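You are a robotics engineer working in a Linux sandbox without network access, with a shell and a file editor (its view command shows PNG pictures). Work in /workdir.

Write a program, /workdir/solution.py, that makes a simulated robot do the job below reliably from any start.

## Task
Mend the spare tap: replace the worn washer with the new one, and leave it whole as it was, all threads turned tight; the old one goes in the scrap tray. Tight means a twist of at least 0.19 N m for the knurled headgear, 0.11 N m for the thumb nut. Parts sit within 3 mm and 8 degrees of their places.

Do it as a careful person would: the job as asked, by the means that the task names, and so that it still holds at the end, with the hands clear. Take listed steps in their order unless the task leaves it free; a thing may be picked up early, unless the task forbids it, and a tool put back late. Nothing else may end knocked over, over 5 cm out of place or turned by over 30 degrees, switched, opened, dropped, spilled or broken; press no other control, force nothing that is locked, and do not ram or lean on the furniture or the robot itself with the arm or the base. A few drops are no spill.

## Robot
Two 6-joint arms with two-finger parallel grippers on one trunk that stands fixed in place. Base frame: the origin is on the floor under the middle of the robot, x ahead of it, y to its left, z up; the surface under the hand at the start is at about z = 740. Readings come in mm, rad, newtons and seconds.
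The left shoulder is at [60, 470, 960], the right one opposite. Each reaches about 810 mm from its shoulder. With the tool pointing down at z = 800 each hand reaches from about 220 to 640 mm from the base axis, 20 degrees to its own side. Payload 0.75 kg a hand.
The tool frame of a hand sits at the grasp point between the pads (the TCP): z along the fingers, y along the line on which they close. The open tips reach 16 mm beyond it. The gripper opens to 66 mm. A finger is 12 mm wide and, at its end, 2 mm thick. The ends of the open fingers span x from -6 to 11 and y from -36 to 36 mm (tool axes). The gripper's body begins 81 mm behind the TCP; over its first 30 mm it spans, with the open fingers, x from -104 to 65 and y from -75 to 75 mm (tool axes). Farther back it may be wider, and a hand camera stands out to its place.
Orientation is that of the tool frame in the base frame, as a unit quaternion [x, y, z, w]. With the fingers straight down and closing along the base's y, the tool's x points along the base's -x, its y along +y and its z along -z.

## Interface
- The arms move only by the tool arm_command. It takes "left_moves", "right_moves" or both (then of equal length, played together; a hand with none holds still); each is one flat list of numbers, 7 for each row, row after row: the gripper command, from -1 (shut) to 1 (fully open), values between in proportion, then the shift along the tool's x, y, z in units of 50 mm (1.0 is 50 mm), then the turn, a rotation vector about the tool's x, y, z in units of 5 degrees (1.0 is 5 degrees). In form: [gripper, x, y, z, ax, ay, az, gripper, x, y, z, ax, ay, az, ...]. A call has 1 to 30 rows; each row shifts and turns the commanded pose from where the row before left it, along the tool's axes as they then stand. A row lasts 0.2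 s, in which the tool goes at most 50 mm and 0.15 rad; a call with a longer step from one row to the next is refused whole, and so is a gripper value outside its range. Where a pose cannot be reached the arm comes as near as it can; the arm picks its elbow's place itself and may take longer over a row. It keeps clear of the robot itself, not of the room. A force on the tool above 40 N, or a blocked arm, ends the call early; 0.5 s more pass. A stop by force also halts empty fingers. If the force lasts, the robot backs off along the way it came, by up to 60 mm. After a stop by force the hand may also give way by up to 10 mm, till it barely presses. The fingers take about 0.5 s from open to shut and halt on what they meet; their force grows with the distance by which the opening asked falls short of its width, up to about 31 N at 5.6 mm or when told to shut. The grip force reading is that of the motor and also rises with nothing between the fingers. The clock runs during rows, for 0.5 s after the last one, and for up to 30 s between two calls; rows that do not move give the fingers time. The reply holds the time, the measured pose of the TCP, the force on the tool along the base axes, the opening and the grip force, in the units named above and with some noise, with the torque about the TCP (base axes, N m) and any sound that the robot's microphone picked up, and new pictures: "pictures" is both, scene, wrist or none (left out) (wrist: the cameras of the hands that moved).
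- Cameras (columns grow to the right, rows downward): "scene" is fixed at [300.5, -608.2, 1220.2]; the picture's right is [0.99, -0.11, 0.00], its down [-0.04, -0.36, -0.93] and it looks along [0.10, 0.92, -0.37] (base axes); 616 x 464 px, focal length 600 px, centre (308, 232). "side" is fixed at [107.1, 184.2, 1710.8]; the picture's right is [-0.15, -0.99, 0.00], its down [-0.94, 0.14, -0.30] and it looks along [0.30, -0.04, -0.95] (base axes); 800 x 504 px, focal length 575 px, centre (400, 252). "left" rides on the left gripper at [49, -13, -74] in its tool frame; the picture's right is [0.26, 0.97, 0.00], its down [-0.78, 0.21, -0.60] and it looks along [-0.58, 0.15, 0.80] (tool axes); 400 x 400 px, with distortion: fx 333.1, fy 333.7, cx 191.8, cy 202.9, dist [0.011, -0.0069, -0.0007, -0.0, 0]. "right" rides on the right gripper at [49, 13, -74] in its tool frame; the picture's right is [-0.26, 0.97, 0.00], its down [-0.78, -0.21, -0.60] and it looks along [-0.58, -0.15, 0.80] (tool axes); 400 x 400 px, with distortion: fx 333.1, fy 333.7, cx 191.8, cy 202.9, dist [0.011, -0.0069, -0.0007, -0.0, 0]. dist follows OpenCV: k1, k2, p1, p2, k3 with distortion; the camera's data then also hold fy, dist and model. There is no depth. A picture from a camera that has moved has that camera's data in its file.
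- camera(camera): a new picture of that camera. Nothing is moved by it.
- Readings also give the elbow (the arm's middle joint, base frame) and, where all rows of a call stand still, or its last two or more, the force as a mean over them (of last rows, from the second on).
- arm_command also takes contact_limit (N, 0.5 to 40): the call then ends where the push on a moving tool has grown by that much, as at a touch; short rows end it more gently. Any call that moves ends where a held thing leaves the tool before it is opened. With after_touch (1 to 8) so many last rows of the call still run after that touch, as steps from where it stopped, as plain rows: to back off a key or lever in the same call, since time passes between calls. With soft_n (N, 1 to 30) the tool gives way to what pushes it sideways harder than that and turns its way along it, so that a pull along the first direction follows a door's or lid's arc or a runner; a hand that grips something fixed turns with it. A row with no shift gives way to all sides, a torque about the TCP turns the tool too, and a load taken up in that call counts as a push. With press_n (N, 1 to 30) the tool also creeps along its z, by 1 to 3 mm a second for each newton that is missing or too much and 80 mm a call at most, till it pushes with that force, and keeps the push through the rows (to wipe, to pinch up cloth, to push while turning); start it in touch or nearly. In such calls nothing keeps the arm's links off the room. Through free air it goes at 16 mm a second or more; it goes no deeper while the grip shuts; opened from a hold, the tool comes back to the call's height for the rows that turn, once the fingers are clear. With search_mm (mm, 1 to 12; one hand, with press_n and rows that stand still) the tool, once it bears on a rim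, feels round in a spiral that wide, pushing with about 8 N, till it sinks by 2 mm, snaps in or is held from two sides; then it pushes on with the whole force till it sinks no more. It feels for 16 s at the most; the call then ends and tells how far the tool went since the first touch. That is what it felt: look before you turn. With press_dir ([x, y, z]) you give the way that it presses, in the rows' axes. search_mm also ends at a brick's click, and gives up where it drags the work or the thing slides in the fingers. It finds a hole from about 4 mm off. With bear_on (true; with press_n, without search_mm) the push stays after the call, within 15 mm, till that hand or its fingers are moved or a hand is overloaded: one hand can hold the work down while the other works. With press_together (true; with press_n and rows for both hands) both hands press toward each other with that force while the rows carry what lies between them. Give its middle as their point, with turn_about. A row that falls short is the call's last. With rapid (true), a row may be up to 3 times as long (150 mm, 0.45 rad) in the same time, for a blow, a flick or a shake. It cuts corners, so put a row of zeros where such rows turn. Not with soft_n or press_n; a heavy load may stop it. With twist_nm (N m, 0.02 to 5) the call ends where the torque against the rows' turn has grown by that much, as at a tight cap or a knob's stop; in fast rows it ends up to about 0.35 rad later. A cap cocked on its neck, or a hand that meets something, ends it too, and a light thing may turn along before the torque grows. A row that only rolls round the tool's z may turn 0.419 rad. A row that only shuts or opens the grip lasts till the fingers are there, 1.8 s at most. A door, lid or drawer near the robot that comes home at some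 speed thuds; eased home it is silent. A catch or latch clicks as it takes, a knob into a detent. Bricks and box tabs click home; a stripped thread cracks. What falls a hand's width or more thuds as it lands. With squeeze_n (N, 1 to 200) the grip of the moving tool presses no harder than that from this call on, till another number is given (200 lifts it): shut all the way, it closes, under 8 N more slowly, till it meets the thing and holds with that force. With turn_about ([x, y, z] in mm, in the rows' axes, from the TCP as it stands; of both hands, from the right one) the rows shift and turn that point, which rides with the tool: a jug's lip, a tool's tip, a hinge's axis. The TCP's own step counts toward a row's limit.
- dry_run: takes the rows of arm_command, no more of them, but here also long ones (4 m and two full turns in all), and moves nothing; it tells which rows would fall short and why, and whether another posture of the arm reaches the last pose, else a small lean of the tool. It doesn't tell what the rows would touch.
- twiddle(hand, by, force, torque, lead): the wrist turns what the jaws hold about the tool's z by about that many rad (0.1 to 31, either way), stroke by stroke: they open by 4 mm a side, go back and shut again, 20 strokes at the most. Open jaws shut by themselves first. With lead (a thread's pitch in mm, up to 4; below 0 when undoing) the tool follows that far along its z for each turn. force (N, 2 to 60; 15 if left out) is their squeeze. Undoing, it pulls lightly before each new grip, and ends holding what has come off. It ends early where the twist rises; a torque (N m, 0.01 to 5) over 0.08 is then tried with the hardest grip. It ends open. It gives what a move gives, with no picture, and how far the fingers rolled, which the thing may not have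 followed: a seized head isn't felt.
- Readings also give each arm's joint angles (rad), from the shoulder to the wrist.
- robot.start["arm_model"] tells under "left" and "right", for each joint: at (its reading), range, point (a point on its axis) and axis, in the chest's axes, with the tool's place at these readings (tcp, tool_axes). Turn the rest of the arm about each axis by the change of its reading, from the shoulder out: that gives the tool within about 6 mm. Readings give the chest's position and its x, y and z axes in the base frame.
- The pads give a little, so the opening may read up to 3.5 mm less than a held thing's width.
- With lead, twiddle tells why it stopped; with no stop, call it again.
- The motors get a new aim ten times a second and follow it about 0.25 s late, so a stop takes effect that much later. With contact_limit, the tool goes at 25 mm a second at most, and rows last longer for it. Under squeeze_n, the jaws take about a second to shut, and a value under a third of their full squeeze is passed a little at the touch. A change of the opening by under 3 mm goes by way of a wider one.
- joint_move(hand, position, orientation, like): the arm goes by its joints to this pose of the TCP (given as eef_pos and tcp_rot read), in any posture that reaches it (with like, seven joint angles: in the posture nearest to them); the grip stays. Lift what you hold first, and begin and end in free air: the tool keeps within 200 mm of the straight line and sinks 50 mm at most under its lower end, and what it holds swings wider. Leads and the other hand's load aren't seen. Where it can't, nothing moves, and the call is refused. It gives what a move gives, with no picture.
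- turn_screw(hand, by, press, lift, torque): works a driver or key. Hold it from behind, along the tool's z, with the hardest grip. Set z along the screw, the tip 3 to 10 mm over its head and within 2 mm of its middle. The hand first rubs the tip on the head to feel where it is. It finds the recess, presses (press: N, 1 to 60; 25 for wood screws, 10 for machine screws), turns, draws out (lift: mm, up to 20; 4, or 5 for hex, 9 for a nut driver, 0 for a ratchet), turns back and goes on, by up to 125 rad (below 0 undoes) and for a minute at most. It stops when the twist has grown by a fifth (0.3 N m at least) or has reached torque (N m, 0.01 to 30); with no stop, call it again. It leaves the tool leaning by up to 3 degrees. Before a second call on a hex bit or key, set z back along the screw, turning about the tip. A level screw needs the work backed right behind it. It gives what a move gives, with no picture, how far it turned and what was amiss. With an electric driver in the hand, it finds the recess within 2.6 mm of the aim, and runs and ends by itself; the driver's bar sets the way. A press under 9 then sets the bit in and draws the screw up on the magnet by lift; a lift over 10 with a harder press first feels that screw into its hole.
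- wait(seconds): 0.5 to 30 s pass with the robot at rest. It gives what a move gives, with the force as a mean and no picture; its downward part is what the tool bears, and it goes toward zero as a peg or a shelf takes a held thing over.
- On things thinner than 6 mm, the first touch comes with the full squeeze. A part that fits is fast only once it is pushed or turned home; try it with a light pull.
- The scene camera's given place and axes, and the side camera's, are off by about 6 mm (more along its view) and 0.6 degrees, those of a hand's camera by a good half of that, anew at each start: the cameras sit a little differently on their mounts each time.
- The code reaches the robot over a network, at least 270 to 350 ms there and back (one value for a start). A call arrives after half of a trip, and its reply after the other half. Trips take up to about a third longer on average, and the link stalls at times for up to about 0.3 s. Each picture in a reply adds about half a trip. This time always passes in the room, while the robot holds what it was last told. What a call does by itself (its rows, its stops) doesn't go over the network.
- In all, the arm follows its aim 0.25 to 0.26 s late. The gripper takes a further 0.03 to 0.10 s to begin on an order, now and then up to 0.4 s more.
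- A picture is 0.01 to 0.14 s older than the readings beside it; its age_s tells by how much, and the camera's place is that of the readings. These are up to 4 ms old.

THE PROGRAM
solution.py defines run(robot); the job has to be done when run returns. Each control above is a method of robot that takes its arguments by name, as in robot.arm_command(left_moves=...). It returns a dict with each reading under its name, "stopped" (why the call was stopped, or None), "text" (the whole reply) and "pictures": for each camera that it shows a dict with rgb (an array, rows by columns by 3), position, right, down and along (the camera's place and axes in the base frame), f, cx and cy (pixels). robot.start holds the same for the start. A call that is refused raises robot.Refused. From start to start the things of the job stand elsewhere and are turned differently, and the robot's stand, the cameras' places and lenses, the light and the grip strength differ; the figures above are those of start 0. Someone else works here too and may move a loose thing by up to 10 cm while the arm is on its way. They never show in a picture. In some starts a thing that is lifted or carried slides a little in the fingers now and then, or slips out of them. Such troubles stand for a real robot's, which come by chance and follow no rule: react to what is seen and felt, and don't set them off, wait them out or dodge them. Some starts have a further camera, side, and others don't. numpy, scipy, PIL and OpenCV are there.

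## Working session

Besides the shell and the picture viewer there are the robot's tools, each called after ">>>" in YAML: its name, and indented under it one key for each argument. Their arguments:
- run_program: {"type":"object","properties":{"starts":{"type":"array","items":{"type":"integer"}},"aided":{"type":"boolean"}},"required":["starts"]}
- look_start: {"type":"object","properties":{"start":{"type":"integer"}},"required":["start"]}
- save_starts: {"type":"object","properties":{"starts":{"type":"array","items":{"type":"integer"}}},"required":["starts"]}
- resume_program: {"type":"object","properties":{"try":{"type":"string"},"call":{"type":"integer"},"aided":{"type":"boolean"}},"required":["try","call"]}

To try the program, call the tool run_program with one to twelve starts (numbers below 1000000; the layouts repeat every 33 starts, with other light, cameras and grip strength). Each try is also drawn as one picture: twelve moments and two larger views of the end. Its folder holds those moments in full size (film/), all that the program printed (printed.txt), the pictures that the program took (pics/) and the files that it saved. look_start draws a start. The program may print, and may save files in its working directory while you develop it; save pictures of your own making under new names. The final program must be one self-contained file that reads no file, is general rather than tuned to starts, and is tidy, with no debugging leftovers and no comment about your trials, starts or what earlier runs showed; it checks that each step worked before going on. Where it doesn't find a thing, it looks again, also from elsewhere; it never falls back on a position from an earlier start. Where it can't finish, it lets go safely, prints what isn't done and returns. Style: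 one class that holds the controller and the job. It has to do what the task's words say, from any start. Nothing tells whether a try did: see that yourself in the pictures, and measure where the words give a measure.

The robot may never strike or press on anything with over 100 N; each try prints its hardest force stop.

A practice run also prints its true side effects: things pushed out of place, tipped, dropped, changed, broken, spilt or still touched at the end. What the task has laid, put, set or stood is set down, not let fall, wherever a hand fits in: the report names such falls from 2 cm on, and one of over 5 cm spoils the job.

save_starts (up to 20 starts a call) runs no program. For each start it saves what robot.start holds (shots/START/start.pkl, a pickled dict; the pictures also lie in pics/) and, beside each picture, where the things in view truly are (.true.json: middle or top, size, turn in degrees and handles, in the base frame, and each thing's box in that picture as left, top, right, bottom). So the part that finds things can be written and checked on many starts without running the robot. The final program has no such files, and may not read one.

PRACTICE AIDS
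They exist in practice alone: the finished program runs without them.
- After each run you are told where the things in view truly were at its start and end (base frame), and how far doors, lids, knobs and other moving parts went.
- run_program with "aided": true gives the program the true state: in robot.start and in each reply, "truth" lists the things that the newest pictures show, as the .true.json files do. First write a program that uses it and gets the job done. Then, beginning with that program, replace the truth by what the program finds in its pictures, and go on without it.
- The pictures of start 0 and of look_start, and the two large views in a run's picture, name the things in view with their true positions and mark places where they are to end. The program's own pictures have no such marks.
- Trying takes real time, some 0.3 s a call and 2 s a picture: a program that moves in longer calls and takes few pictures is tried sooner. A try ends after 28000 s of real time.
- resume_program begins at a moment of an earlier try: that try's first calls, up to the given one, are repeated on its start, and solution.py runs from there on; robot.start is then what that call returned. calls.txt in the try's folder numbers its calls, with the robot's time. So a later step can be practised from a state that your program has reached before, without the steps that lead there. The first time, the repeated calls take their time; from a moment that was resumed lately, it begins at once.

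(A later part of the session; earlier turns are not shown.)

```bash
            elif np.hypot(*miss[:2]) > across or abs(miss[2]) > along or abs(miss[5]) > 0.025:
                self.trim(pose)
            else:
                return

    def sink(self, pose):
        """Goes down to a pose; False if something holds the hand up."""
        if self.miss(pose)[2] < -9:
            self.move(pose, 40, free=False)
        for _ in range(2):
            if self.miss(pose)[2] < -1.5:
                self.trim(pose)
        return self.miss(pose)[2] > -2.5

    def clear_height(self):
        """The height of the TCP at which the fingers and their load pass over the tap and the loose parts."""
        top = max([85] + [PARTS[name].seat + height_of(name) for name in self.mounted])
        return top + 12 + max(FINGERTIP, self.in_hand[2, 3] if self.held else 0)

    def travel(self, pose):
        """Goes up, across and down to a pose."""
        here, height = self.tool(), max(self.clear_height(), pose[2, 3] - BENCH)
        if apart(here[:3, 3], pose[:3, 3]) > 12 or abs(gap(pose, here)[3:]).max() > 0.2:
            if here[2, 3] < BENCH + self.clear_height() - 4:
                self.move(at_height(here, self.clear_height()))
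            if pose[2, 3] < BENCH + height - 1:
                self.move(at_height(pose, height))
        self.move(pose)

    def set_grip(self, opening):
        self.arm.grip = float(np.clip(2 * opening / OPEN - 1, -1, 1))
        if opening:
            self.held = None
        self.play(self.still(2))

    def roll(self, angle, **options):
        """Rolls the tool about its own axis, anticlockwise from above; False if it was stopped."""
        count = int(np.ceil(abs(angle) / 0.41))
        self.arm.aim = self.arm.aim + np.r_[np.zeros(5), angle]
        return self.play([np.r_[self.arm.grip, np.zeros(5), -np.degrees(angle / count) / 5]] * count + self.still(1), **options)

    # ---- looking

    def look(self):
        arm = self.arm
        view = make_view(self.call("camera", camera=arm.side)["pictures"][arm.side])
        view.joints, view.width = arm.joints.copy(), arm.width
        view.mount = np.linalg.inv(self.forward(view.joints)[0]) @ view.given
        return self.placed(view)

    def placed(self, view):
        """Sets a view's camera pose by the newest calibration."""
        view.camera = nudged(view.mount, self.arm.errors[6:12])
        view.pose = self.true_tool(view.joints, self.arm.errors) @ view.camera
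        view.blocked = finger_depths(view, view.camera, view.width)
        return view

    def look_down(self, reach, bearing, height):
        """A picture of the bench from a place given by its distance and bearing from the shoulder."""
        out, slope = np.array([np.cos(bearing), np.sin(bearing), 0]), 0.21
        along, right = out * np.sin(slope) - UP * np.cos(slope), np.cross(UP, out)
        camera = frame(self.arm.points[1] + reach * out, np.c_[right, np.cross(along, right), along])
        self.travel(at_height(camera, height) @ np.linalg.inv(self.camera_mount))
        self.survey.append(self.look())
        return self.survey[-1]

    def spot(self, view, name):
        """The best sighting of a loose thing on the bench in one picture."""
        screen(view, self.tap_shape(), self.tap())
        for other, pose in self.places.items():
            if other not in (name, "tray") and likeness(view, np.linalg.inv(pose) @ view.pose, SHAPES[other]) > 0.7:
                screen(view, SHAPES[other], pose)
        sightings = locate(view, SHAPES[name], rests(name))
        return sightings[0] if sightings else SimpleNamespace(pose=None, score=0.0)

    def search(self, name):
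        """Looks over the whole bench for a loose thing."""
        best = SimpleNamespace(pose=None, score=0.0)
        for reach, height in ((390, 400), (300, 330), (470, 300)):
            for bearing in self.bearing(self.tap()[:3, 3]) + np.array([0, -0.28, 0.28, 0.56, -0.56]):
                best = max(best, self.spot(self.look_down(reach, bearing, height), name), key=lambda sighting: sighting.score)
                if best.score > 0.8:
                    break
            if best.score > 0.6:
                self.places[name] = best.pose
                return
        raise Setback(f"the {name} is nowhere to be seen")

    def tap_shape(self):
        stack = [(None, points + UP * PARTS[name].seat) for name in self.mounted for _, points in SHAPES[name]]
        return SHAPES["body"] + stack

    # ---- getting one's bearings

    def sight(self, view, kind, guess, doubt, measure, reaches, scatter):
        """Fits a camera pose to a known outline and keeps it, with its weight, for the calibration."""
        fit = fit_pose(view, guess, doubt, measure, reaches)
        if fit and fit.count > 40 and fit.share > 0.7:
            kind.append((view, *weighed(view, fit, scatter)))

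    def calibrate(self):
        """Finds the errors of the joint readings and the camera's mount, and the tap's pose, from all sights so far."""
        doubt = np.r_[np.radians([1, 1, 3, 2, 3]), 10, 4, 4, 4, np.radians([0.3] * 3), 30, 30, 0.3]

        def residuals(x):
            errors = x * doubt
            to_tap = np.linalg.inv(self.tap(errors))
            return np.concatenate(
                [x] + [weight @ gap(to_tap @ self.true_tool(view.joints, errors) @ nudged(view.mount, errors[6:12]), pose)
                       for view, pose, weight in self.tap_sights]
                + [weight @ gap(nudged(view.mount, errors[6:12]), pose) for view, pose, weight in self.finger_sights])
        result = least_squares(residuals, self.arm.errors / doubt, loss="soft_l1", f_scale=2, max_nfev=15)
        self.arm.errors = result.x * doubt
        return np.sqrt(np.mean(result.fun ** 2))

    def study_tap(self, yaw, back, height):
        """Takes one calibration picture of the tap's base plate and of the fingers."""
        self.travel(self.tap() @ downward(UP * height, np.radians(yaw)) @ frame([back, 0, 0]))
        view = self.look()
        self.sight(view, self.finger_sights, view.camera, np.r_[4, 4, 4, np.radians([0.3] * 3)], finger_edges,
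                   (8, 3, 2) if self.finger_sights else (35, 20, 8, 3, 2), np.r_[0.3, 0.3, 0.3, np.radians([0.5] * 3)])
        reaches = (30, 18, 10, 5, 3, 2) if len(self.tap_sights) < 3 else (10, 5, 3, 2)
        self.sight(view, self.tap_sights, np.linalg.inv(self.tap()) @ view.pose,
                   np.r_[10, 10, 10, np.radians([3] * 3)] * reaches[0] / 30, plate_edges, reaches,
                   np.r_[0.3, 0.3, 0.3, np.radians([0.06] * 3)])
        return self.calibrate()

    def get_bearings(self):
        self.arm = self.arms["right"]
        self.move(downward(self.arm.points[1] + [190, 70, 140], 0.3))
        self.arm = self.arms["left"]
        self.camera_mount = self.look().mount
        self.tap_sights, self.finger_sights, self.survey, self.arm.errors = [], [], [], np.zeros(15)
        sightings = []
        for reach, height in ((390, 400), (320, 440), (460, 360)):
            for bearing in np.radians([-20, -36, -52, -68]):
                sightings += locate(self.look_down(reach, bearing, height), SHAPES["tap"], rests("tap"))
            best = max(sightings, key=lambda sighting: sighting.score, default=None)
            if best and best.score > 0.45:
                break
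        else:
            raise Setback("the tap is nowhere to be seen")
        self.tap_guess = upright(best.pose[:3, 3], yaw_of(best.pose))
        for pose in ((-20, 40, 250), (0, 30, 215), (0, 90, 185), (0, 70, 260), (60, 20, 220), (-60, 70, 200),
                     (-120, 20, 220), (-90, 110, 185), (-170, 10, 200), (-45, 0, 195)):
            scatter = self.study_tap(*pose)
        if len(self.tap_sights) < 7 or not self.finger_sights or scatter > 2:
            raise Setback("the pictures of the tap do not agree")
        for name in ("tray", "new washer"):
            best = max((self.spot(self.placed(view), name) for view in self.survey), key=lambda sighting: sighting.score)
            if best.score > 0.7:
                self.places[name] = best.pose
            else:
                self.search(name)

    # ---- room on the bench

    def heights(self, without):
        """A map of how high things may stand on the bench: 0 where bare wood was seen."""
        wood, paper = np.zeros((2,) + self.cells.shape[:2], bool)
        for view in self.survey:
            pixels = project(view, self.cells)
            seen = inside(view, pixels)
            wood |= seen & (sample(view.maps["wood"], pixels) > 0.5) & np.isinf(sample(view.blocked, pixels, 0))
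            paper |= seen & (sample(view.maps["pale"] * (1 - view.maps["dark"]), pixels) > 0.5)
        sheet = ndimage.binary_opening(ndimage.binary_closing(paper & ~wood, iterations=2), iterations=5)
        heights = np.where(wood, 0, 50) + sheet * np.minimum(14 * ndimage.distance_transform_edt(sheet), 250)
        heights[self.cells[..., 0] < 210] = 100
        things = [(self.tap_shape(), self.tap())] + [(SHAPES[name], pose) for name, pose in self.places.items() if name != without]
        if without in self.places:
            heights[apart(self.cells, self.places[without][:3, 3]) < radius_of(without) + 12] = 0
        for shape, pose in things:
            for _, points in shape:
                points = carry(pose, points)
                hull = cv2.convexHull(np.rint((points[:, :2] - self.cells[0, 0, :2]) / 5).astype(np.int32))
                heights = np.maximum(heights, cv2.fillConvexPoly(np.zeros(wood.shape), hull, points[:, 2].max() - BENCH))
        return heights

    def roomiest(self, choices, heights, opening):
        """Of some (cost, tool pose) choices, the cheapest that is well within reach and touches nothing."""
        points, heights = hand_points(opening), ndimage.maximum_filter(heights, 3)
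        ranked = []
        for cost, pose in choices:
            hand = carry(pose, points)
            below = sample(heights, (hand[:, :2] - self.cells[0, 0, :2]) / 5, 0)
            depth = np.where(below > 0, below + 8 + BENCH - hand[:, 2], 0).clip(0)
            ranked.append((cost + 2 * depth.max() + 0.1 * depth.sum(), pose))
        for cost, pose in sorted(ranked, key=lambda choice: choice[0]):
            bearing = self.bearing(pose[:3, 3])
            farther = frame([30 * np.cos(bearing), 30 * np.sin(bearing), 0]) @ at_height(pose, self.clear_height())
            if self.joints_for(farther) is not None and self.joints_for(pose) is not None:
                return cost, pose
        raise Setback("a place is out of reach")

    def rolls(self, point):
        """The yaws that the tool can take at a point, each with its cost."""
        return [(3 * abs(roll), self.bearing(point) + roll) for roll in np.radians(np.arange(-150, 151, 15))]

    def free_place(self, name):
        """The tool pose that stands the held part on a bare piece of bench near the tap."""
        heights = self.heights(name)
        room = 5 * ndimage.distance_transform_edt(heights == 0) - radius_of(name)
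        reach = apart(self.cells, self.arm.points[1])
        costs = 0.15 * apart(self.cells, self.tap()[:3, 3]) + (45 - room).clip(0) + (reach - 520).clip(0) + (300 - reach).clip(0)
        costs[room < 15] = np.inf
        options = []
        for _ in range(6):
            cell = np.unravel_index(costs.argmin(), costs.shape)
            if np.isfinite(costs[cell]):
                choices = [(costs[cell] + cost, self.carrying(self.cells[cell], yaw)) for cost, yaw in self.rolls(self.cells[cell])]
                options.append(self.roomiest(choices, heights, PARTS[name].opening))
            costs[apart(self.cells, self.cells[cell]) < 30] = np.inf
        if not options:
            raise Setback("there is no room on the bench")
        return min(options, key=lambda option: option[0])[1]

    # ---- handling

    @staticmethod
    def gripping(name, place, yaw, lean=0.0):
        """The tool pose that grips a part whose foot is at a place."""
        size = PARTS[name]
        return downward(place + UP * (size.hold - 10), yaw) @ frame(axes=turn([0, -lean, 0])) @ frame([-size.ahead, 0, -10])

    def carrying(self, place, yaw):
        """The tool pose that stands the held part at a place."""
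        tool = np.linalg.inv(self.in_hand)
        return upright(place, yaw - yaw_of(tool)) @ tool

    def close_on(self, name, pose):
        self.set_grip(0)
        if abs(self.arm.width - PARTS[name].width) > 4:
            self.set_grip(PARTS[name].opening)
            raise Setback(f"the fingers missed the {name}")
        self.held, self.in_hand = name, np.linalg.inv(self.tool()) @ pose

    def check_hold(self):
        """Measures anew how the part sits in the fingers."""
        view, name = self.look(), self.held
        twist = 0.08 if name == "handle" else 1e-5
        seen = fit_shape(view, SHAPES[name], self.in_hand, np.r_[1.5, 0.5, 2, 0.015, 0.03, twist], view.camera, (10, 5, 3, 2))
        if seen.score < 0.5:
            raise Setback(f"the {name} is not seen in the fingers")
        self.in_hand = seen.pose
        return view

    def best_grasp(self, name):
        pose = self.places[name]
        place, choices = pose[:3, 3], []
        for cost, yaw in self.rolls(place):
            if name == "handle":
                yaw += wrap(yaw_of(pose) + np.pi / 4 - yaw, np.pi / 2)
            leans = (0, 10, 20, 30, -10, -20) if "washer" in name else (0, 10)
            choices += [(cost + abs(lean) * (0.5 if "washer" in name else 4), self.gripping(name, place, yaw, np.radians(lean)))
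                        for lean in leans]
        return self.roomiest(choices, self.heights(name), PARTS[name].opening)[1]

    def fetch(self, name):
        """Picks a part up from the bench, looking for it anew on the way down."""
        self.set_grip(OPEN)
        for _ in range(5):
            if name not in self.places:
                self.search(name)
            expected, grasp = self.places[name], self.best_grasp(name)
            self.travel(raised(grasp, 65) @ frame([15, 0, 0]))
            seen = self.spot(self.look(), name)
            if seen.score < 0.6:
                del self.places[name]
                continue
            self.places[name] = seen.pose
            if abs(gap(seen.pose, expected)[:2]).max() < 10 and (name != "handle" or abs(wrap(gap(seen.pose, expected)[5], np.pi / 2)) < 0.3):
                break
        else:
            raise Setback(f"the {name} is not where it was seen")
        if name != "handle":
            seen.pose = upright(seen.pose[:3, 3], yaw_of(expected))
        relative = np.linalg.inv(upright(expected[:3, 3], yaw_of(seen.pose) - wrap(yaw_of(seen.pose) - yaw_of(expected), np.pi / 2))) @ grasp
        self.set_grip(PARTS[name].opening)
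        self.settle(raised(seen.pose @ relative, height_of(name) + FINGERTIP + 6 - PARTS[name].hold), 1.5, 3, 3)
        self.move(seen.pose @ relative, 80)
        view = self.look()
        doubt = np.r_[3, 3, 1, 1e-5, 1e-5, 0.1 if name == "handle" else 1e-5]
        seen = fit_shape(view, SHAPES[name], seen.pose, doubt, view.pose, (12, 6, 3, 2))
        if seen.score < 0.5:
            raise Setback(f"the {name} is not between the fingers")
        self.settle(seen.pose @ relative, 0.6, 1.5, 4)
        self.close_on(name, seen.pose)
        del self.places[name]
        self.move(raised(self.tool(), 25), 80)
        self.check_hold()

    def stand(self, pose):
        """Lowers the held part to a tool pose at which it stands, and lets go of it."""
        name = self.held
        place, yaw = (pose @ self.in_hand)[:3, 3], yaw_of(pose)
        self.travel(raised(pose, 30))
        self.check_hold()
        pose = self.carrying(place, yaw)
        self.move(raised(pose, 4), 80, free=False)
        if self.miss(pose)[2] < -9:
            raise Setback(f"something is in the way of the {name}")
        self.trim(raised(pose, -0.5))
        self.places[name] = self.tool() @ self.in_hand
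        self.places[name] = upright(np.r_[self.places[name][:2, 3], place[2]], yaw_of(self.places[name]))
        self.set_grip(PARTS[name].opening)
        self.move(raised(self.tool(), 20), 80)
        self.move(at_height(self.tool(), self.clear_height()))

    def scrap(self):
        """Stands the worn washer in the scrap tray and sees that it is there."""
        for _ in range(4):
            if "tray" not in self.places:
                self.search("tray")
            expected = self.places["tray"][:3, 3]
            choices = [(cost, self.carrying(expected + UP * 4, yaw)) for cost, yaw in self.rolls(expected)]
            pose = self.roomiest(choices, self.heights("tray"), PARTS["worn washer"].opening)[1]
            self.travel(at_height(pose, 175) @ frame([45, 0, 0]))
            view = self.look()
            screen(view, SHAPES["worn washer"], self.tool() @ self.in_hand)
            seen = self.spot(view, "tray")
            if seen.score < 0.6:
                del self.places["tray"]
                continue
            self.places["tray"] = seen.pose
            if apart(seen.pose[:3, 3], expected) < 12:
                return self.stand(pose)
        raise Setback("the tray is not where it was seen")

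    # ---- work on the tap

    def facing(self, roll=0.0):
        return self.bearing(self.tap()[:3, 3]) + roll

    def inspect(self, name):
        """Looks at a part on the tap from above; returns its sighting."""
        size, shape = PARTS[name], SHAPES["spindle" if name == "headgear" else name]
        self.travel(downward(self.on_axis(self.clear_height()), self.facing(-0.5)) @ frame([12, 0, 0]))
        view = self.look()
        doubt = np.r_[0.4, 0.4, 4, 1e-5, 1e-5, 0.15 if name == "handle" else 1e-5]
        starts = [upright(self.on_axis(size.seat + rise), yaw_of(rest)) for rise in (0, 6, 12) for rest in rests(name)]
        start = max(starts, key=lambda pose: likeness(view, np.linalg.inv(pose) @ view.pose, shape))
        seen = fit_shape(view, shape, start, doubt, view.pose, (8, 4, 2))
        seen.rise = seen.pose[2, 3] - BENCH - size.seat
        return seen

    def square_yaw(self):
        """The turn of the spindle's square on the tap, from three sides."""
        angles, scores = np.radians(np.arange(0, 90, 1.5)), 0
        for roll in (-1.1, -0.5, 0.1):
            self.travel(downward(self.on_axis(168), self.facing(roll)))
            view = self.look()
            scores += square_scores(view, frame(-self.on_axis(PARTS["headgear"].seat)) @ view.pose, angles)
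        return angles[scores.argmax()]

    def reach_for(self, name, foot, yaw):
        """Comes down on a part of the tap with open fingers."""
        grasp = self.gripping(name, self.on_axis(foot), yaw)
        self.set_grip(PARTS[name].opening)
        self.travel(at_height(grasp, self.clear_height()))
        self.settle(raised(grasp, 20), 1.2, 3, 3)
        self.move(grasp, 80)
        self.settle(grasp, 0.6, 1.5, 4)

    def regrip(self, name, foot, roll):
        """Lets go of a threaded part, rolls the wrist back and takes hold again."""
        self.set_grip(PARTS[name].opening)
        self.roll(roll - self.arm.joints[5])
        grasp = self.gripping(name, self.on_axis(foot), self.facing(roll))
        self.settle(downward(grasp[:3, 3], yaw_of(self.tool())), 1.0, 1.8, 3)
        self.close_on(name, upright(self.on_axis(foot), yaw_of(self.tool())))

    def comes_up(self):
        """Pulls lightly; True if the held part follows."""
        before = self.tool()
        for _ in range(2):
            self.trim(raised(before, 6))
            if self.tool()[2, 3] > before[2, 3] + 3.5:
                return True
        self.drive(self.arm.joints.copy(), free=False)
        return False

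    def unscrew(self, name, rise):
        size, thread = PARTS[name], PARTS[name].thread
        self.reach_for(name, size.seat + rise, self.facing(-STROKE / 2))
        for _ in range(2 * int(thread.length / thread.pitch * 2 * np.pi / STROKE) + 4):
            self.regrip(name, size.seat + min(rise, thread.length), -STROKE / 2)
            if rise >= thread.length and self.comes_up():
                return
            self.roll(STROKE)
            rise += thread.pitch * STROKE / (2 * np.pi)
        raise Setback(f"the {name} does not come undone")

    def take_from_tap(self, name):
        size, seen = PARTS[name], self.inspect(name)
        if seen.score < 0.4:
            raise Setback(f"the {name} is not seen on the tap")
        if size.thread:
            self.unscrew(name, seen.rise if seen.rise > 1.5 else 0)
        else:
            yaw = self.facing()
            if name == "handle":
                self.handle_yaw = yaw_of(seen.pose)
                yaw += wrap(self.handle_yaw + np.pi / 4 - yaw, np.pi / 2)
            self.reach_for(name, size.seat, yaw)
            self.close_on(name, upright(self.on_axis(size.seat), yaw_of(seen.pose)))
        self.mounted.remove(name)
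        self.draw_out()
        self.check_hold()

    def draw_out(self):
        """Lifts the held part straight up until it is clear of the tap."""
        yaw, foot = yaw_of(self.tool()), (self.tool() @ self.in_hand)[2, 3] - BENCH
        top = PARTS[self.held].gates[0] + 5
        for height in np.linspace(foot, top, int(max(top - foot, 0) / 14) + 2)[1:]:
            pose = self.carrying(self.on_axis(height), yaw)
            self.move(pose, 50, free=False)
            if np.hypot(*self.miss(pose)[:2]) > 1.5:
                self.trim(pose)
            if self.miss(pose)[2] > 7:
                raise Setback(f"the {self.held} sticks")
        self.move(at_height(self.tool(), self.clear_height()), 100)

    def thread_on(self, yaw, offset):
        """Lowers the held part through each of its gates on to the tap; False if it is held up."""
        size = PARTS[self.held]
        end = size.seat + (size.thread.length - 1 if size.thread else 0)
        for gate in size.gates:
            self.settle(self.carrying(self.on_axis(gate + 4) + offset, yaw))
            if not self.sink(self.carrying(self.on_axis(max(gate - 4, end)) + offset, yaw)):
                return False
        return self.sink(self.carrying(self.on_axis(end), yaw))

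    def wrist_yaw(self, part_yaw, roll):
        """The tool's yaw near a roll at which the held part's cross or square has a given turn."""
        yaw = self.facing(roll)
        return yaw + wrap(part_yaw - yaw_of(self.carrying(np.zeros(3), yaw) @ self.in_hand), np.pi / 2)

    def offer(self, name):
        """Brings the held part on to the tap, feeling around if it does not go on at once."""
        size = PARTS[name]
        ring = [0.9 * turn(UP * angle)[0] for angle in np.arange(4) * np.pi / 2]
        for offset in [np.zeros(3)] * 2 + ring:
            yaw = self.facing(STROKE / 2 - 0.8 * (name == "headgear") if size.thread else 0)
            self.travel(self.carrying(self.on_axis(size.gates[0] + 14), self.wrist_yaw(self.handle_yaw, 0) if name == "handle" else yaw))
            view = self.check_hold()
            if name == "headgear":
                angles = np.radians(np.arange(0, 90, 1.5))
                scores = square_scores(view, np.linalg.inv(self.in_hand) @ view.camera, angles)
                self.in_hand = self.in_hand @ upright(np.zeros(3), angles[scores.argmax()])
                yaw = self.wrist_yaw(self.handle_yaw, STROKE / 2 - 0.8)
            if name == "handle":
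                yaw = self.wrist_yaw(self.handle_yaw, 0)
            if self.thread_on(yaw, offset) and (not size.thread or self.catches()):
                return
            self.draw_out()
        raise Setback(f"the {name} does not go on")

    def catches(self):
        """Starts the held part on its thread; True if a light pull no longer lifts it."""
        self.roll(-STROKE / 2 - self.arm.joints[5], twist_nm=0.15)
        return not self.comes_up()

    def tighten(self, name):
        """Turns on in small steps until the twist, less the wrist's own friction, is well above what is asked."""
        size = PARTS[name]
        self.set_grip(size.opening)
        self.roll(1.5 - self.arm.joints[5])
        idle = []
        for _ in range(4):
            self.roll(-0.05)
            idle.append(self.arm.torque)
        self.regrip(name, size.seat, self.arm.joints[5] - 0.05)
        start, twists = self.tool()[:3, 3], [0]
        for _ in range(14):
            self.roll(-0.06)
            twists.append(self.arm.torque - np.mean(idle[1:]))
            if min(twists[-2:]) > 1.6 * size.thread.tight or apart(self.tool()[:3, 3], start) > 2:
                break
        return np.convolve(twists, [0.5, 0.5]).max() > 1.2 * size.thread.tight

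    def screw_home(self, name, rise):
        size, thread = PARTS[name], PARTS[name].thread
        for _ in range(int(thread.length / thread.pitch * 2 * np.pi / STROKE) + 6):
            self.regrip(name, size.seat + max(rise, 0), STROKE / 2)
            free = self.roll(-STROKE, twist_nm=0.15)
            rise -= thread.pitch * (STROKE / 2 - self.arm.joints[5]) / (2 * np.pi)
            if (not free or rise < -thread.pitch) and self.tighten(name):
                return
        raise Setback(f"the {name} does not come tight")

    def put_on(self, name):
        size = PARTS[name]
        if name == "handle":
            self.handle_yaw = self.square_yaw()
        if self.held != name:
            self.fetch(name)
        self.offer(name)
        self.mounted.append(name)
        if size.thread:
            self.screw_home(name, size.thread.length - 0.8 * size.thread.pitch)
        self.set_grip(size.opening)
        self.move(raised(self.tool(), 20), 60)
        seen = self.inspect(name)
        if name != "new washer" and (seen.score < 0.4 or abs(seen.rise) > 2.5):
            raise Setback(f"the {name} is not seated")

    def take_off(self, name):
        self.take_from_tap(name)
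        if name == "worn washer":
            self.scrap()
        else:
            self.stand(self.free_place(name))

    def withdraw(self):
        if self.held:
            self.stand(self.free_place(self.held))
        self.move(at_height(self.tool(), max(self.clear_height(), self.tool()[2, 3] - BENCH)))
        self.set_grip(OPEN)
        self.travel(downward(self.arm.points[1] + [290, -150, 100], 0))

    def mend(self):
        steps = [("finding the tap", self.get_bearings)]
        steps += [(f"taking off the {name}", partial(self.take_off, name)) for name in reversed(self.mounted)]
        steps += [(f"fitting the {name}", partial(self.put_on, name)) for name in ["new washer"] + self.mounted[1:]]
        while steps:
            try:
                steps[0][1]()
                steps.pop(0)
            except Setback as trouble:
                print(f"Stopped because {trouble}. Not done: {', '.join(title for title, _ in steps)}.")
                break
        self.withdraw()
        if not steps:
            print("The tap is mended.")


def run(robot):
    TapMender(robot).mend()
E
python3 - <<'E'
s=open('/workdir/dev/see.py').read()
a=s.index('    "tap": [("blue"'); b=s.index('def ramp')
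s=s[:a]+'''    "body": [("blue", block((-30, 95), (-45, 45), (0, 5))), ("blue", block((18, 42), (-67, 67), (0, 3))),
             (None, lathe((20, 5), (25, 72), (25, 78))), (None, lathe((27, 5), (18, 66)) + [62, 0, 0]),
             (None, block((0, 62), (-18, 18), (25, 70))), ("brass", block((-55, -25), (-4, 4), (50, 58))),
             (None, block((-75, -20), (-11, 11), (25, 60)))],
}
SHAPES["spindle"] = SHAPES["headgear"][:2:-1]
SHAPES["tap"] = SHAPES["body"] + cross(124) + [(None, lathe((24, 78), (24, 112))), (None, lathe((12, 137), (12, 153)))]


def height_of(name):
    return max(points[:, 2].max() for _, points in SHAPES[name])


def radius_of(name):
    return max(np.hypot(points[:, 0], points[:, 1]).max() for _, points in SHAPES[name])


def rests(name):
    """The ways in which a thing may stand on the bench."""
    yaws = np.arange(0, {"handle": 90, "tray": 180, "tap": 360}.get(name, 1), 15)
    return [upright(UP * BENCH, yaw) for yaw in np.radians(yaws)]


'''+s[b:]
s=s.replace("def plate_edges(view, camera, reach, with_dot):","def plate_edges(view, camera, reach):")
s=s.replace('''    edges = [find_edges(view, camera, *outline(sides), reach, blueness, blue, wood),
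             find_edges(view, camera, *screws, reach, red, red + 0.15, blue)]
    if with_dot:
        edges.append(find_edges(view, camera, *ring((0, 0, 153), 6), reach, blueness, blue, 1 - blue))
    return np.vstack(edges)''','''    return np.vstack([find_edges(view, camera, *outline(sides), reach, blueness, blue, wood),
                      find_edges(view, camera, *screws, reach, red, red + 0.15, blue),
                      find_edges(view, camera, *ring((0, 0, 153), 6), reach, blueness, blue, 1 - blue)])''')
s=s.replace('''def fit_shape(''','''def weighed(view, fit, scatter):
    """A fitted camera pose, freed of its first guess, and a matrix that turns a departure from it into deviations."""
    steps = np.r_[0.01, 0.01, 0.01, 1e-4, 1e-4, 1e-4]
    slopes = np.array([misfit(view, nudged(fit.pose, step), fit.edges) - fit.errors for step in np.diag(steps)]).T / steps / 0.3
    information = slopes.T @ slopes + np.diag(1e-4 / scatter ** 2)
    weight = np.linalg.inv(np.linalg.inv(information) + np.diag(scatter ** 2))
    return nudged(fit.pose, -np.linalg.solve(information, slopes.T @ fit.errors / 0.3)), np.linalg.cholesky((weight + weight.T) / 2).T


def fit_shape(''')
open('/workdir/dev/see.py','w').write(s)
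E
cat > tmp/b.py <<'E'
import sys,time,pickle; sys.path.insert(0,'/workdir/tools')
from vw import *
from job import *
import core_old
class R: start=pickle.load(open('shots/1/start.pkl','rb'))
e=TapMender(R); print(e.arm.limits.T, e.arm.points[1], e.arm.axes[5]@e.arm.tool[:3,2])
for p in (downward([336,100,900],0),downward([336,100,900],1),downward([416,-70,800],-1)@frame(axes=turn([0,-.4,0])),downward([250,300,760],-2)): print(e.joints_for(p))
e.arm=e.arms['right']; print(e.joints_for(downward(e.arm.points[1]+[190,70,140],0.3)),e.arm.joints); e.arm=e.arms['left']
e.tap_guess=frame([336,100,740])
for f in sorted(glob.glob('runs/011*/v*cal_left.pkl')):
    v=e.placed(prep(f)); o=prep(f)
    e.sight(v,e.finger_sights,v.camera,np.r_[4,4,4,np.radians([0.3]*3)],finger_edges,(8,3,2) if e.finger_sights else (35,20,8,3,2),np.r_[0.3,0.3,0.3,np.radians([0.5]*3)])
    re=(30,18,10,5,3,2) if len(e.tap_sights)<3 else (10,5,3,2); g=np.linalg.inv(e.tap())@v.pose; d=np.r_[10,10,10,np.radians([3]*3)]*re[0]/30
    ft=fit_pose(v,g,d,plate_edges,re)
    e.sight(v,e.tap_sights,g,d,plate_edges,re,np.r_[0.3,0.3,0.3,np.radians([0.06]*3)])
    r=e.calibrate(); E=e.arm.errors; print(len(e.finger_sights),len(e.tap_sights),ft.count,ft.share.round(2),ft.errors.std().round(2),r.round(2),np.degrees(E[:5]),E[5:9],np.degrees(E[9:12]),E[12:14],np.degrees(E[14:]))
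E
python3 tmp/b.py; grep cal runs/011_start1/log.txt | tail -3
```

```text
[[-3.05 -1.82  0.03 -3.05 -1.83 -3.05]
 [ 3.05  1.22  3.11  3.05  2.2   3.05]] [ 60.09 469.89 960.  ] -0.9999996693457655
[0.93 0.44 1.5  0.   1.21 0.93]
[0.93 0.44 1.5  0.   1.21 1.93]
[ 0.99  0.99  0.89  0.01  0.86 -0.02]
[ 0.73  0.26  2.47 -0.    0.41 -1.27]
[ 0.35 -0.51  1.92 -0.    1.73  0.05] [1.1  0.57 0.7  0.   1.9  1.09]
0 1 135 0.88 0.28 0.61 [ 0.16  0.11 -1.18 -0.05  0.12] [-2.3  -0.    0.01  0.37] [-0.01 -0.01 -0.  ] [-0.56 -0.65] [-3.57]
1 2 133 0.94 0.27 0.66 [-0.45  0.69 -1.23  0.08  3.87] [-1.99 -1.12 -0.39  2.74] [ 0.02  0.03 -0.17] [-1.29  3.61] [0.34]
1 3 142 0.91 0.25 0.66 [-0.84  1.25 -1.24 -0.11  3.56] [-2.34 -1.13 -0.42  2.75] [ 0.    0.03 -0.16] [-2.14  5.06] [0.01]
2 4 54 0.78 0.34 0.8 [-1.39  1.76 -1.27  0.23  3.56] [-3.7  -1.13 -0.37  2.76] [ 0.27 -0.11 -0.29] [-3.68  8.21] [0.11]
3 5 100 0.87 0.26 0.79 [-0.79  0.92 -1.32  0.46  4.16] [-3.41 -1.32 -0.3   2.66] [ 0.26 -0.05 -0.29] [-1.88  6.27] [0.71]
4 6 71 0.96 0.21 0.8 [-0.65  0.77 -1.34  0.44  4.26] [-3.27 -1.36 -0.41  2.59] [ 0.25 -0.02 -0.23] [-1.32  5.5 ] [0.72]
5 7 103 0.95 0.26 0.8 [-0.58  0.8  -1.34  0.34  4.18] [-2.43 -1.37 -0.37  2.61] [ 0.26 -0.02 -0.24] [-1.19  5.32] [0.64]
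6 8 98 0.89 0.26 0.8 [-0.41  0.69 -1.33  0.28  3.98] [-1.92 -1.34 -0.29  2.57] [ 0.25 -0.04 -0.3 ] [-0.84  4.63] [0.48]
[19 38s] cal 60 (113, np.float64(1.0)) [-0.04  0.18 -1.35  0.42  3.96] [-0.96 -1.04 -0.38  2.68] [ 0.29 -0.11 -0.29] [0.61 2.86] [0.54] rms 0.48
[22 44s] cal 60 (112, np.float64(0.97)) [-0.05  0.19 -1.35  0.42  3.85] [-1.03 -1.04 -0.34  2.65] [ 0.29 -0.12 -0.32] [0.55 2.86] [0.47] rms 0.46
[22 44s] MARK cal 22
```

```bash
cd /workdir && ls -la . dev tools tmp | head -120 && wc -l dev/*.py && cat dev/geo.py
```

```text
.:
total 40
drwxr-xr-x  9 agent agent 4096 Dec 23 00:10 .
drwxr-xr-x 22 root  root  4096 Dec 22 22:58 ..
drwxr-xr-x  3 agent agent 4096 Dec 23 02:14 dev
drwxr-xr-x  2 agent agent 4096 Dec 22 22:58 pics
drwxr-xr-x 37 agent agent 4096 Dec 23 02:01 runs
drwxr-xr-x 42 agent agent 4096 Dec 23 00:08 shots
-rw-r--r--  1 agent agent  660 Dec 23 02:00 solution.py
drwxr-xr-x  3 agent agent 4096 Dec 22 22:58 start0
drwxr-xr-x  2 agent agent 4096 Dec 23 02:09 tmp
drwxr-xr-x  2 agent agent 4096 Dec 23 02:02 tools

dev:
total 140
drwxr-xr-x 3 agent agent  4096 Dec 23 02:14 .
drwxr-xr-x 9 agent agent  4096 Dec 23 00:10 ..
drwxr-xr-x 2 agent agent  4096 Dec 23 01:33 __pycache__
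-rw-r--r-- 1 agent agent  4802 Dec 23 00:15 ba.py
-rw-r--r-- 1 agent agent  2341 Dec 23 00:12 base.py
-rw-r--r-- 1 agent agent 17986 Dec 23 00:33 core.py
-rw-r--r-- 1 agent agent 17986 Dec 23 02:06 core_old.py
-rw-r--r-- 1 agent agent  5159 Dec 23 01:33 dbg.py
-rw-r--r-- 1 agent agent  3132 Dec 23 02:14 geo.py
-rw-r--r-- 1 agent agent 35585 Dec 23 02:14 job.py
-rw-r--r-- 1 agent agent  1059 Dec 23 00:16 kin.py
-rw-r--r-- 1 agent agent 19547 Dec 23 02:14 see.py
-rw-r--r-- 1 agent agent  1887 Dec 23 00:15 vis.py

tmp:
total 6364
drwxr-xr-x 2 agent agent    4096 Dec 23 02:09 .
drwxr-xr-x 9 agent agent    4096 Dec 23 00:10 ..
-rw-r--r-- 1 agent agent     240 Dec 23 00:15 P.npy
-rw-r--r-- 1 agent agent 5698667 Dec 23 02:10 a.png
-rw-r--r-- 1 agent agent    1823 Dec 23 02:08 a.py
-rw-r--r-- 1 agent agent     458 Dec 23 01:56 an.py
-rw-r--r-- 1 agent agent  671444 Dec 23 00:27 b.png
-rw-r--r-- 1 agent agent    1329 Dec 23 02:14 b.py
-rw-r--r-- 1 agent agent     643 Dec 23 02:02 c.py
-rw-r--r-- 1 agent agent    1823 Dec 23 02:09 inhand.py
-rw-r--r-- 1 agent agent   70746 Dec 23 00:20 poses.pkl
-rw-r--r-- 1 agent agent    1210 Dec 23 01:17 reach.py
-rw-r--r-- 1 agent agent     577 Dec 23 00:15 t1.py
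-rw-r--r-- 1 agent agent     706 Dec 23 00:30 t2.py
-rw-r--r-- 1 agent agent    1870 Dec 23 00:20 t3.py
-rw-r--r-- 1 agent agent     872 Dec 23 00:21 t4.py
-rw-r--r-- 1 agent agent     986 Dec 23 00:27 t5.py
-rw-r--r-- 1 agent agent    4197 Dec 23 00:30 t6.py
-rw-r--r-- 1 agent agent     639 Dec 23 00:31 t7.py

tools:
total 32
drwxr-xr-x 2 agent agent 4096 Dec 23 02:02 .
drwxr-xr-x 9 agent agent 4096 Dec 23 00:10 ..
-rw-r--r-- 1 agent agent  649 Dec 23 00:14 grid.py
-rw-r--r-- 1 agent agent  762 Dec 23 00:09 mont.py
-rw-r--r-- 1 agent agent 1176 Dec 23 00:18 plot.py
-rw-r--r-- 1 agent agent  509 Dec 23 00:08 summ.py
-rw-r--r-- 1 agent agent  536 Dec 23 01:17 truths.py
-rw-r--r-- 1 agent agent 1526 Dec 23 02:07 vw.py
    78 dev/ba.py
    49 dev/base.py
   410 dev/core.py
   410 dev/core_old.py
    72 dev/dbg.py
   105 dev/geo.py
   716 dev/job.py
    22 dev/kin.py
   365 dev/see.py
    37 dev/vis.py
  2264 total
"""Mends the spare tap: strips it, swaps the washer and builds it up again, with the left hand and its camera.

Lengths are in mm and angles in rad. Poses are 4 x 4 matrices, in the base frame unless said otherwise.
"""
from functools import partial
from types import SimpleNamespace

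import cv2
import numpy as np
from scipy import ndimage
from scipy.optimize import least_squares
from scipy.spatial.transform import Rotation

BENCH = 740.0
UP = np.array([0.0, 0.0, 1.0])
OPEN = 66.0
FINGERTIP = 16.0
STROKE = np.radians(300)

MOVING = [0, 1, 3, 4, 5, 6]  # the readings of the six joints that move
FINE = [1, 3, 4, 5]  # shoulder and wrist: enough for small corrections, and free of the elbow's stick-slip
SAG = np.array([0, -7, 2.5, 8, -4, -3]) / 1000  # the middle of the band within which a joint trails its aim
STICK = np.array([4, 13, 8.5, 1, 1, 4]) / 1000  # half that band for a joint at rest
SLIDE = np.array([3.5, 10, 6, 1, 1, 4]) / 1000  # and for one that moves


def part(seat, hold, ahead, width, opening, gates, thread=None):
    """seat: height of its foot on the tap; hold, ahead: where the TCP stands above and behind its foot;
    width, opening: of the fingers on it and around it; gates: the heights at which it has to find a hole."""
    return SimpleNamespace(seat=seat, hold=hold, ahead=ahead, width=width, opening=opening, gates=gates, thread=thread)


PARTS = {
    "nut": part(136.5, 20, 0.5, 21.8, 36, [145.5], SimpleNamespace(pitch=1, length=6.5, tight=0.11)),
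    "handle": part(124, 18, 3, 30.6, 50, [146, 136]),
    "bell": part(78, 29, 2, 47.3, 66, [106, 92]),
    "headgear": part(70, 28, 0.5, 37.2, 52, [97, 78], SimpleNamespace(pitch=2, length=6, tight=0.19)),
    "worn washer": part(58, 41, 2.5, 10.5, 30, [78]),
    "new washer": part(58, 41, 2.5, 10.5, 30, [78]),
}


class Setback(Exception):
    """A step did not work."""


# ---- geometry

def turn(vector):
    return cv2.Rodrigues(np.asarray(vector, float))[0]


def turn_of(matrix):
    return Rotation.from_matrix(matrix).as_rotvec()


def frame(position=(0, 0, 0), axes=np.eye(3)):
    pose = np.eye(4)
    pose[:3, :3], pose[:3, 3] = axes, position
    return pose


def carry(pose, points):
    return np.asarray(points, float) @ pose[:3, :3].T + pose[:3, 3]


def nudged(pose, step):
    return frame(pose[:3, 3] + step[:3], turn(step[3:]) @ pose[:3, :3])


def gap(pose, other):
    return np.r_[pose[:3, 3] - other[:3, 3], turn_of(pose[:3, :3] @ other[:3, :3].T)]


def square(axes):
    u, _, vt = np.linalg.svd(np.array(axes, float).T)
    return u @ vt


def upright(position, yaw=0.0):
    return frame(position, turn(UP * yaw))


def downward(position, yaw):
    return upright(position, yaw) @ np.diag([-1.0, 1.0, -1.0, 1.0])


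def yaw_of(pose):
    return np.arctan2(-pose[0, 1], pose[1, 1])


def raised(pose, height):
    return frame(UP * height) @ pose


def at_height(pose, height):
    return raised(pose, BENCH + height - pose[2, 3])


def apart(point, other):
    return np.linalg.norm((point - other)[..., :2], axis=-1)


def wrap(angle, period=2 * np.pi):
    return (angle + period / 2) % period - period / 2
```

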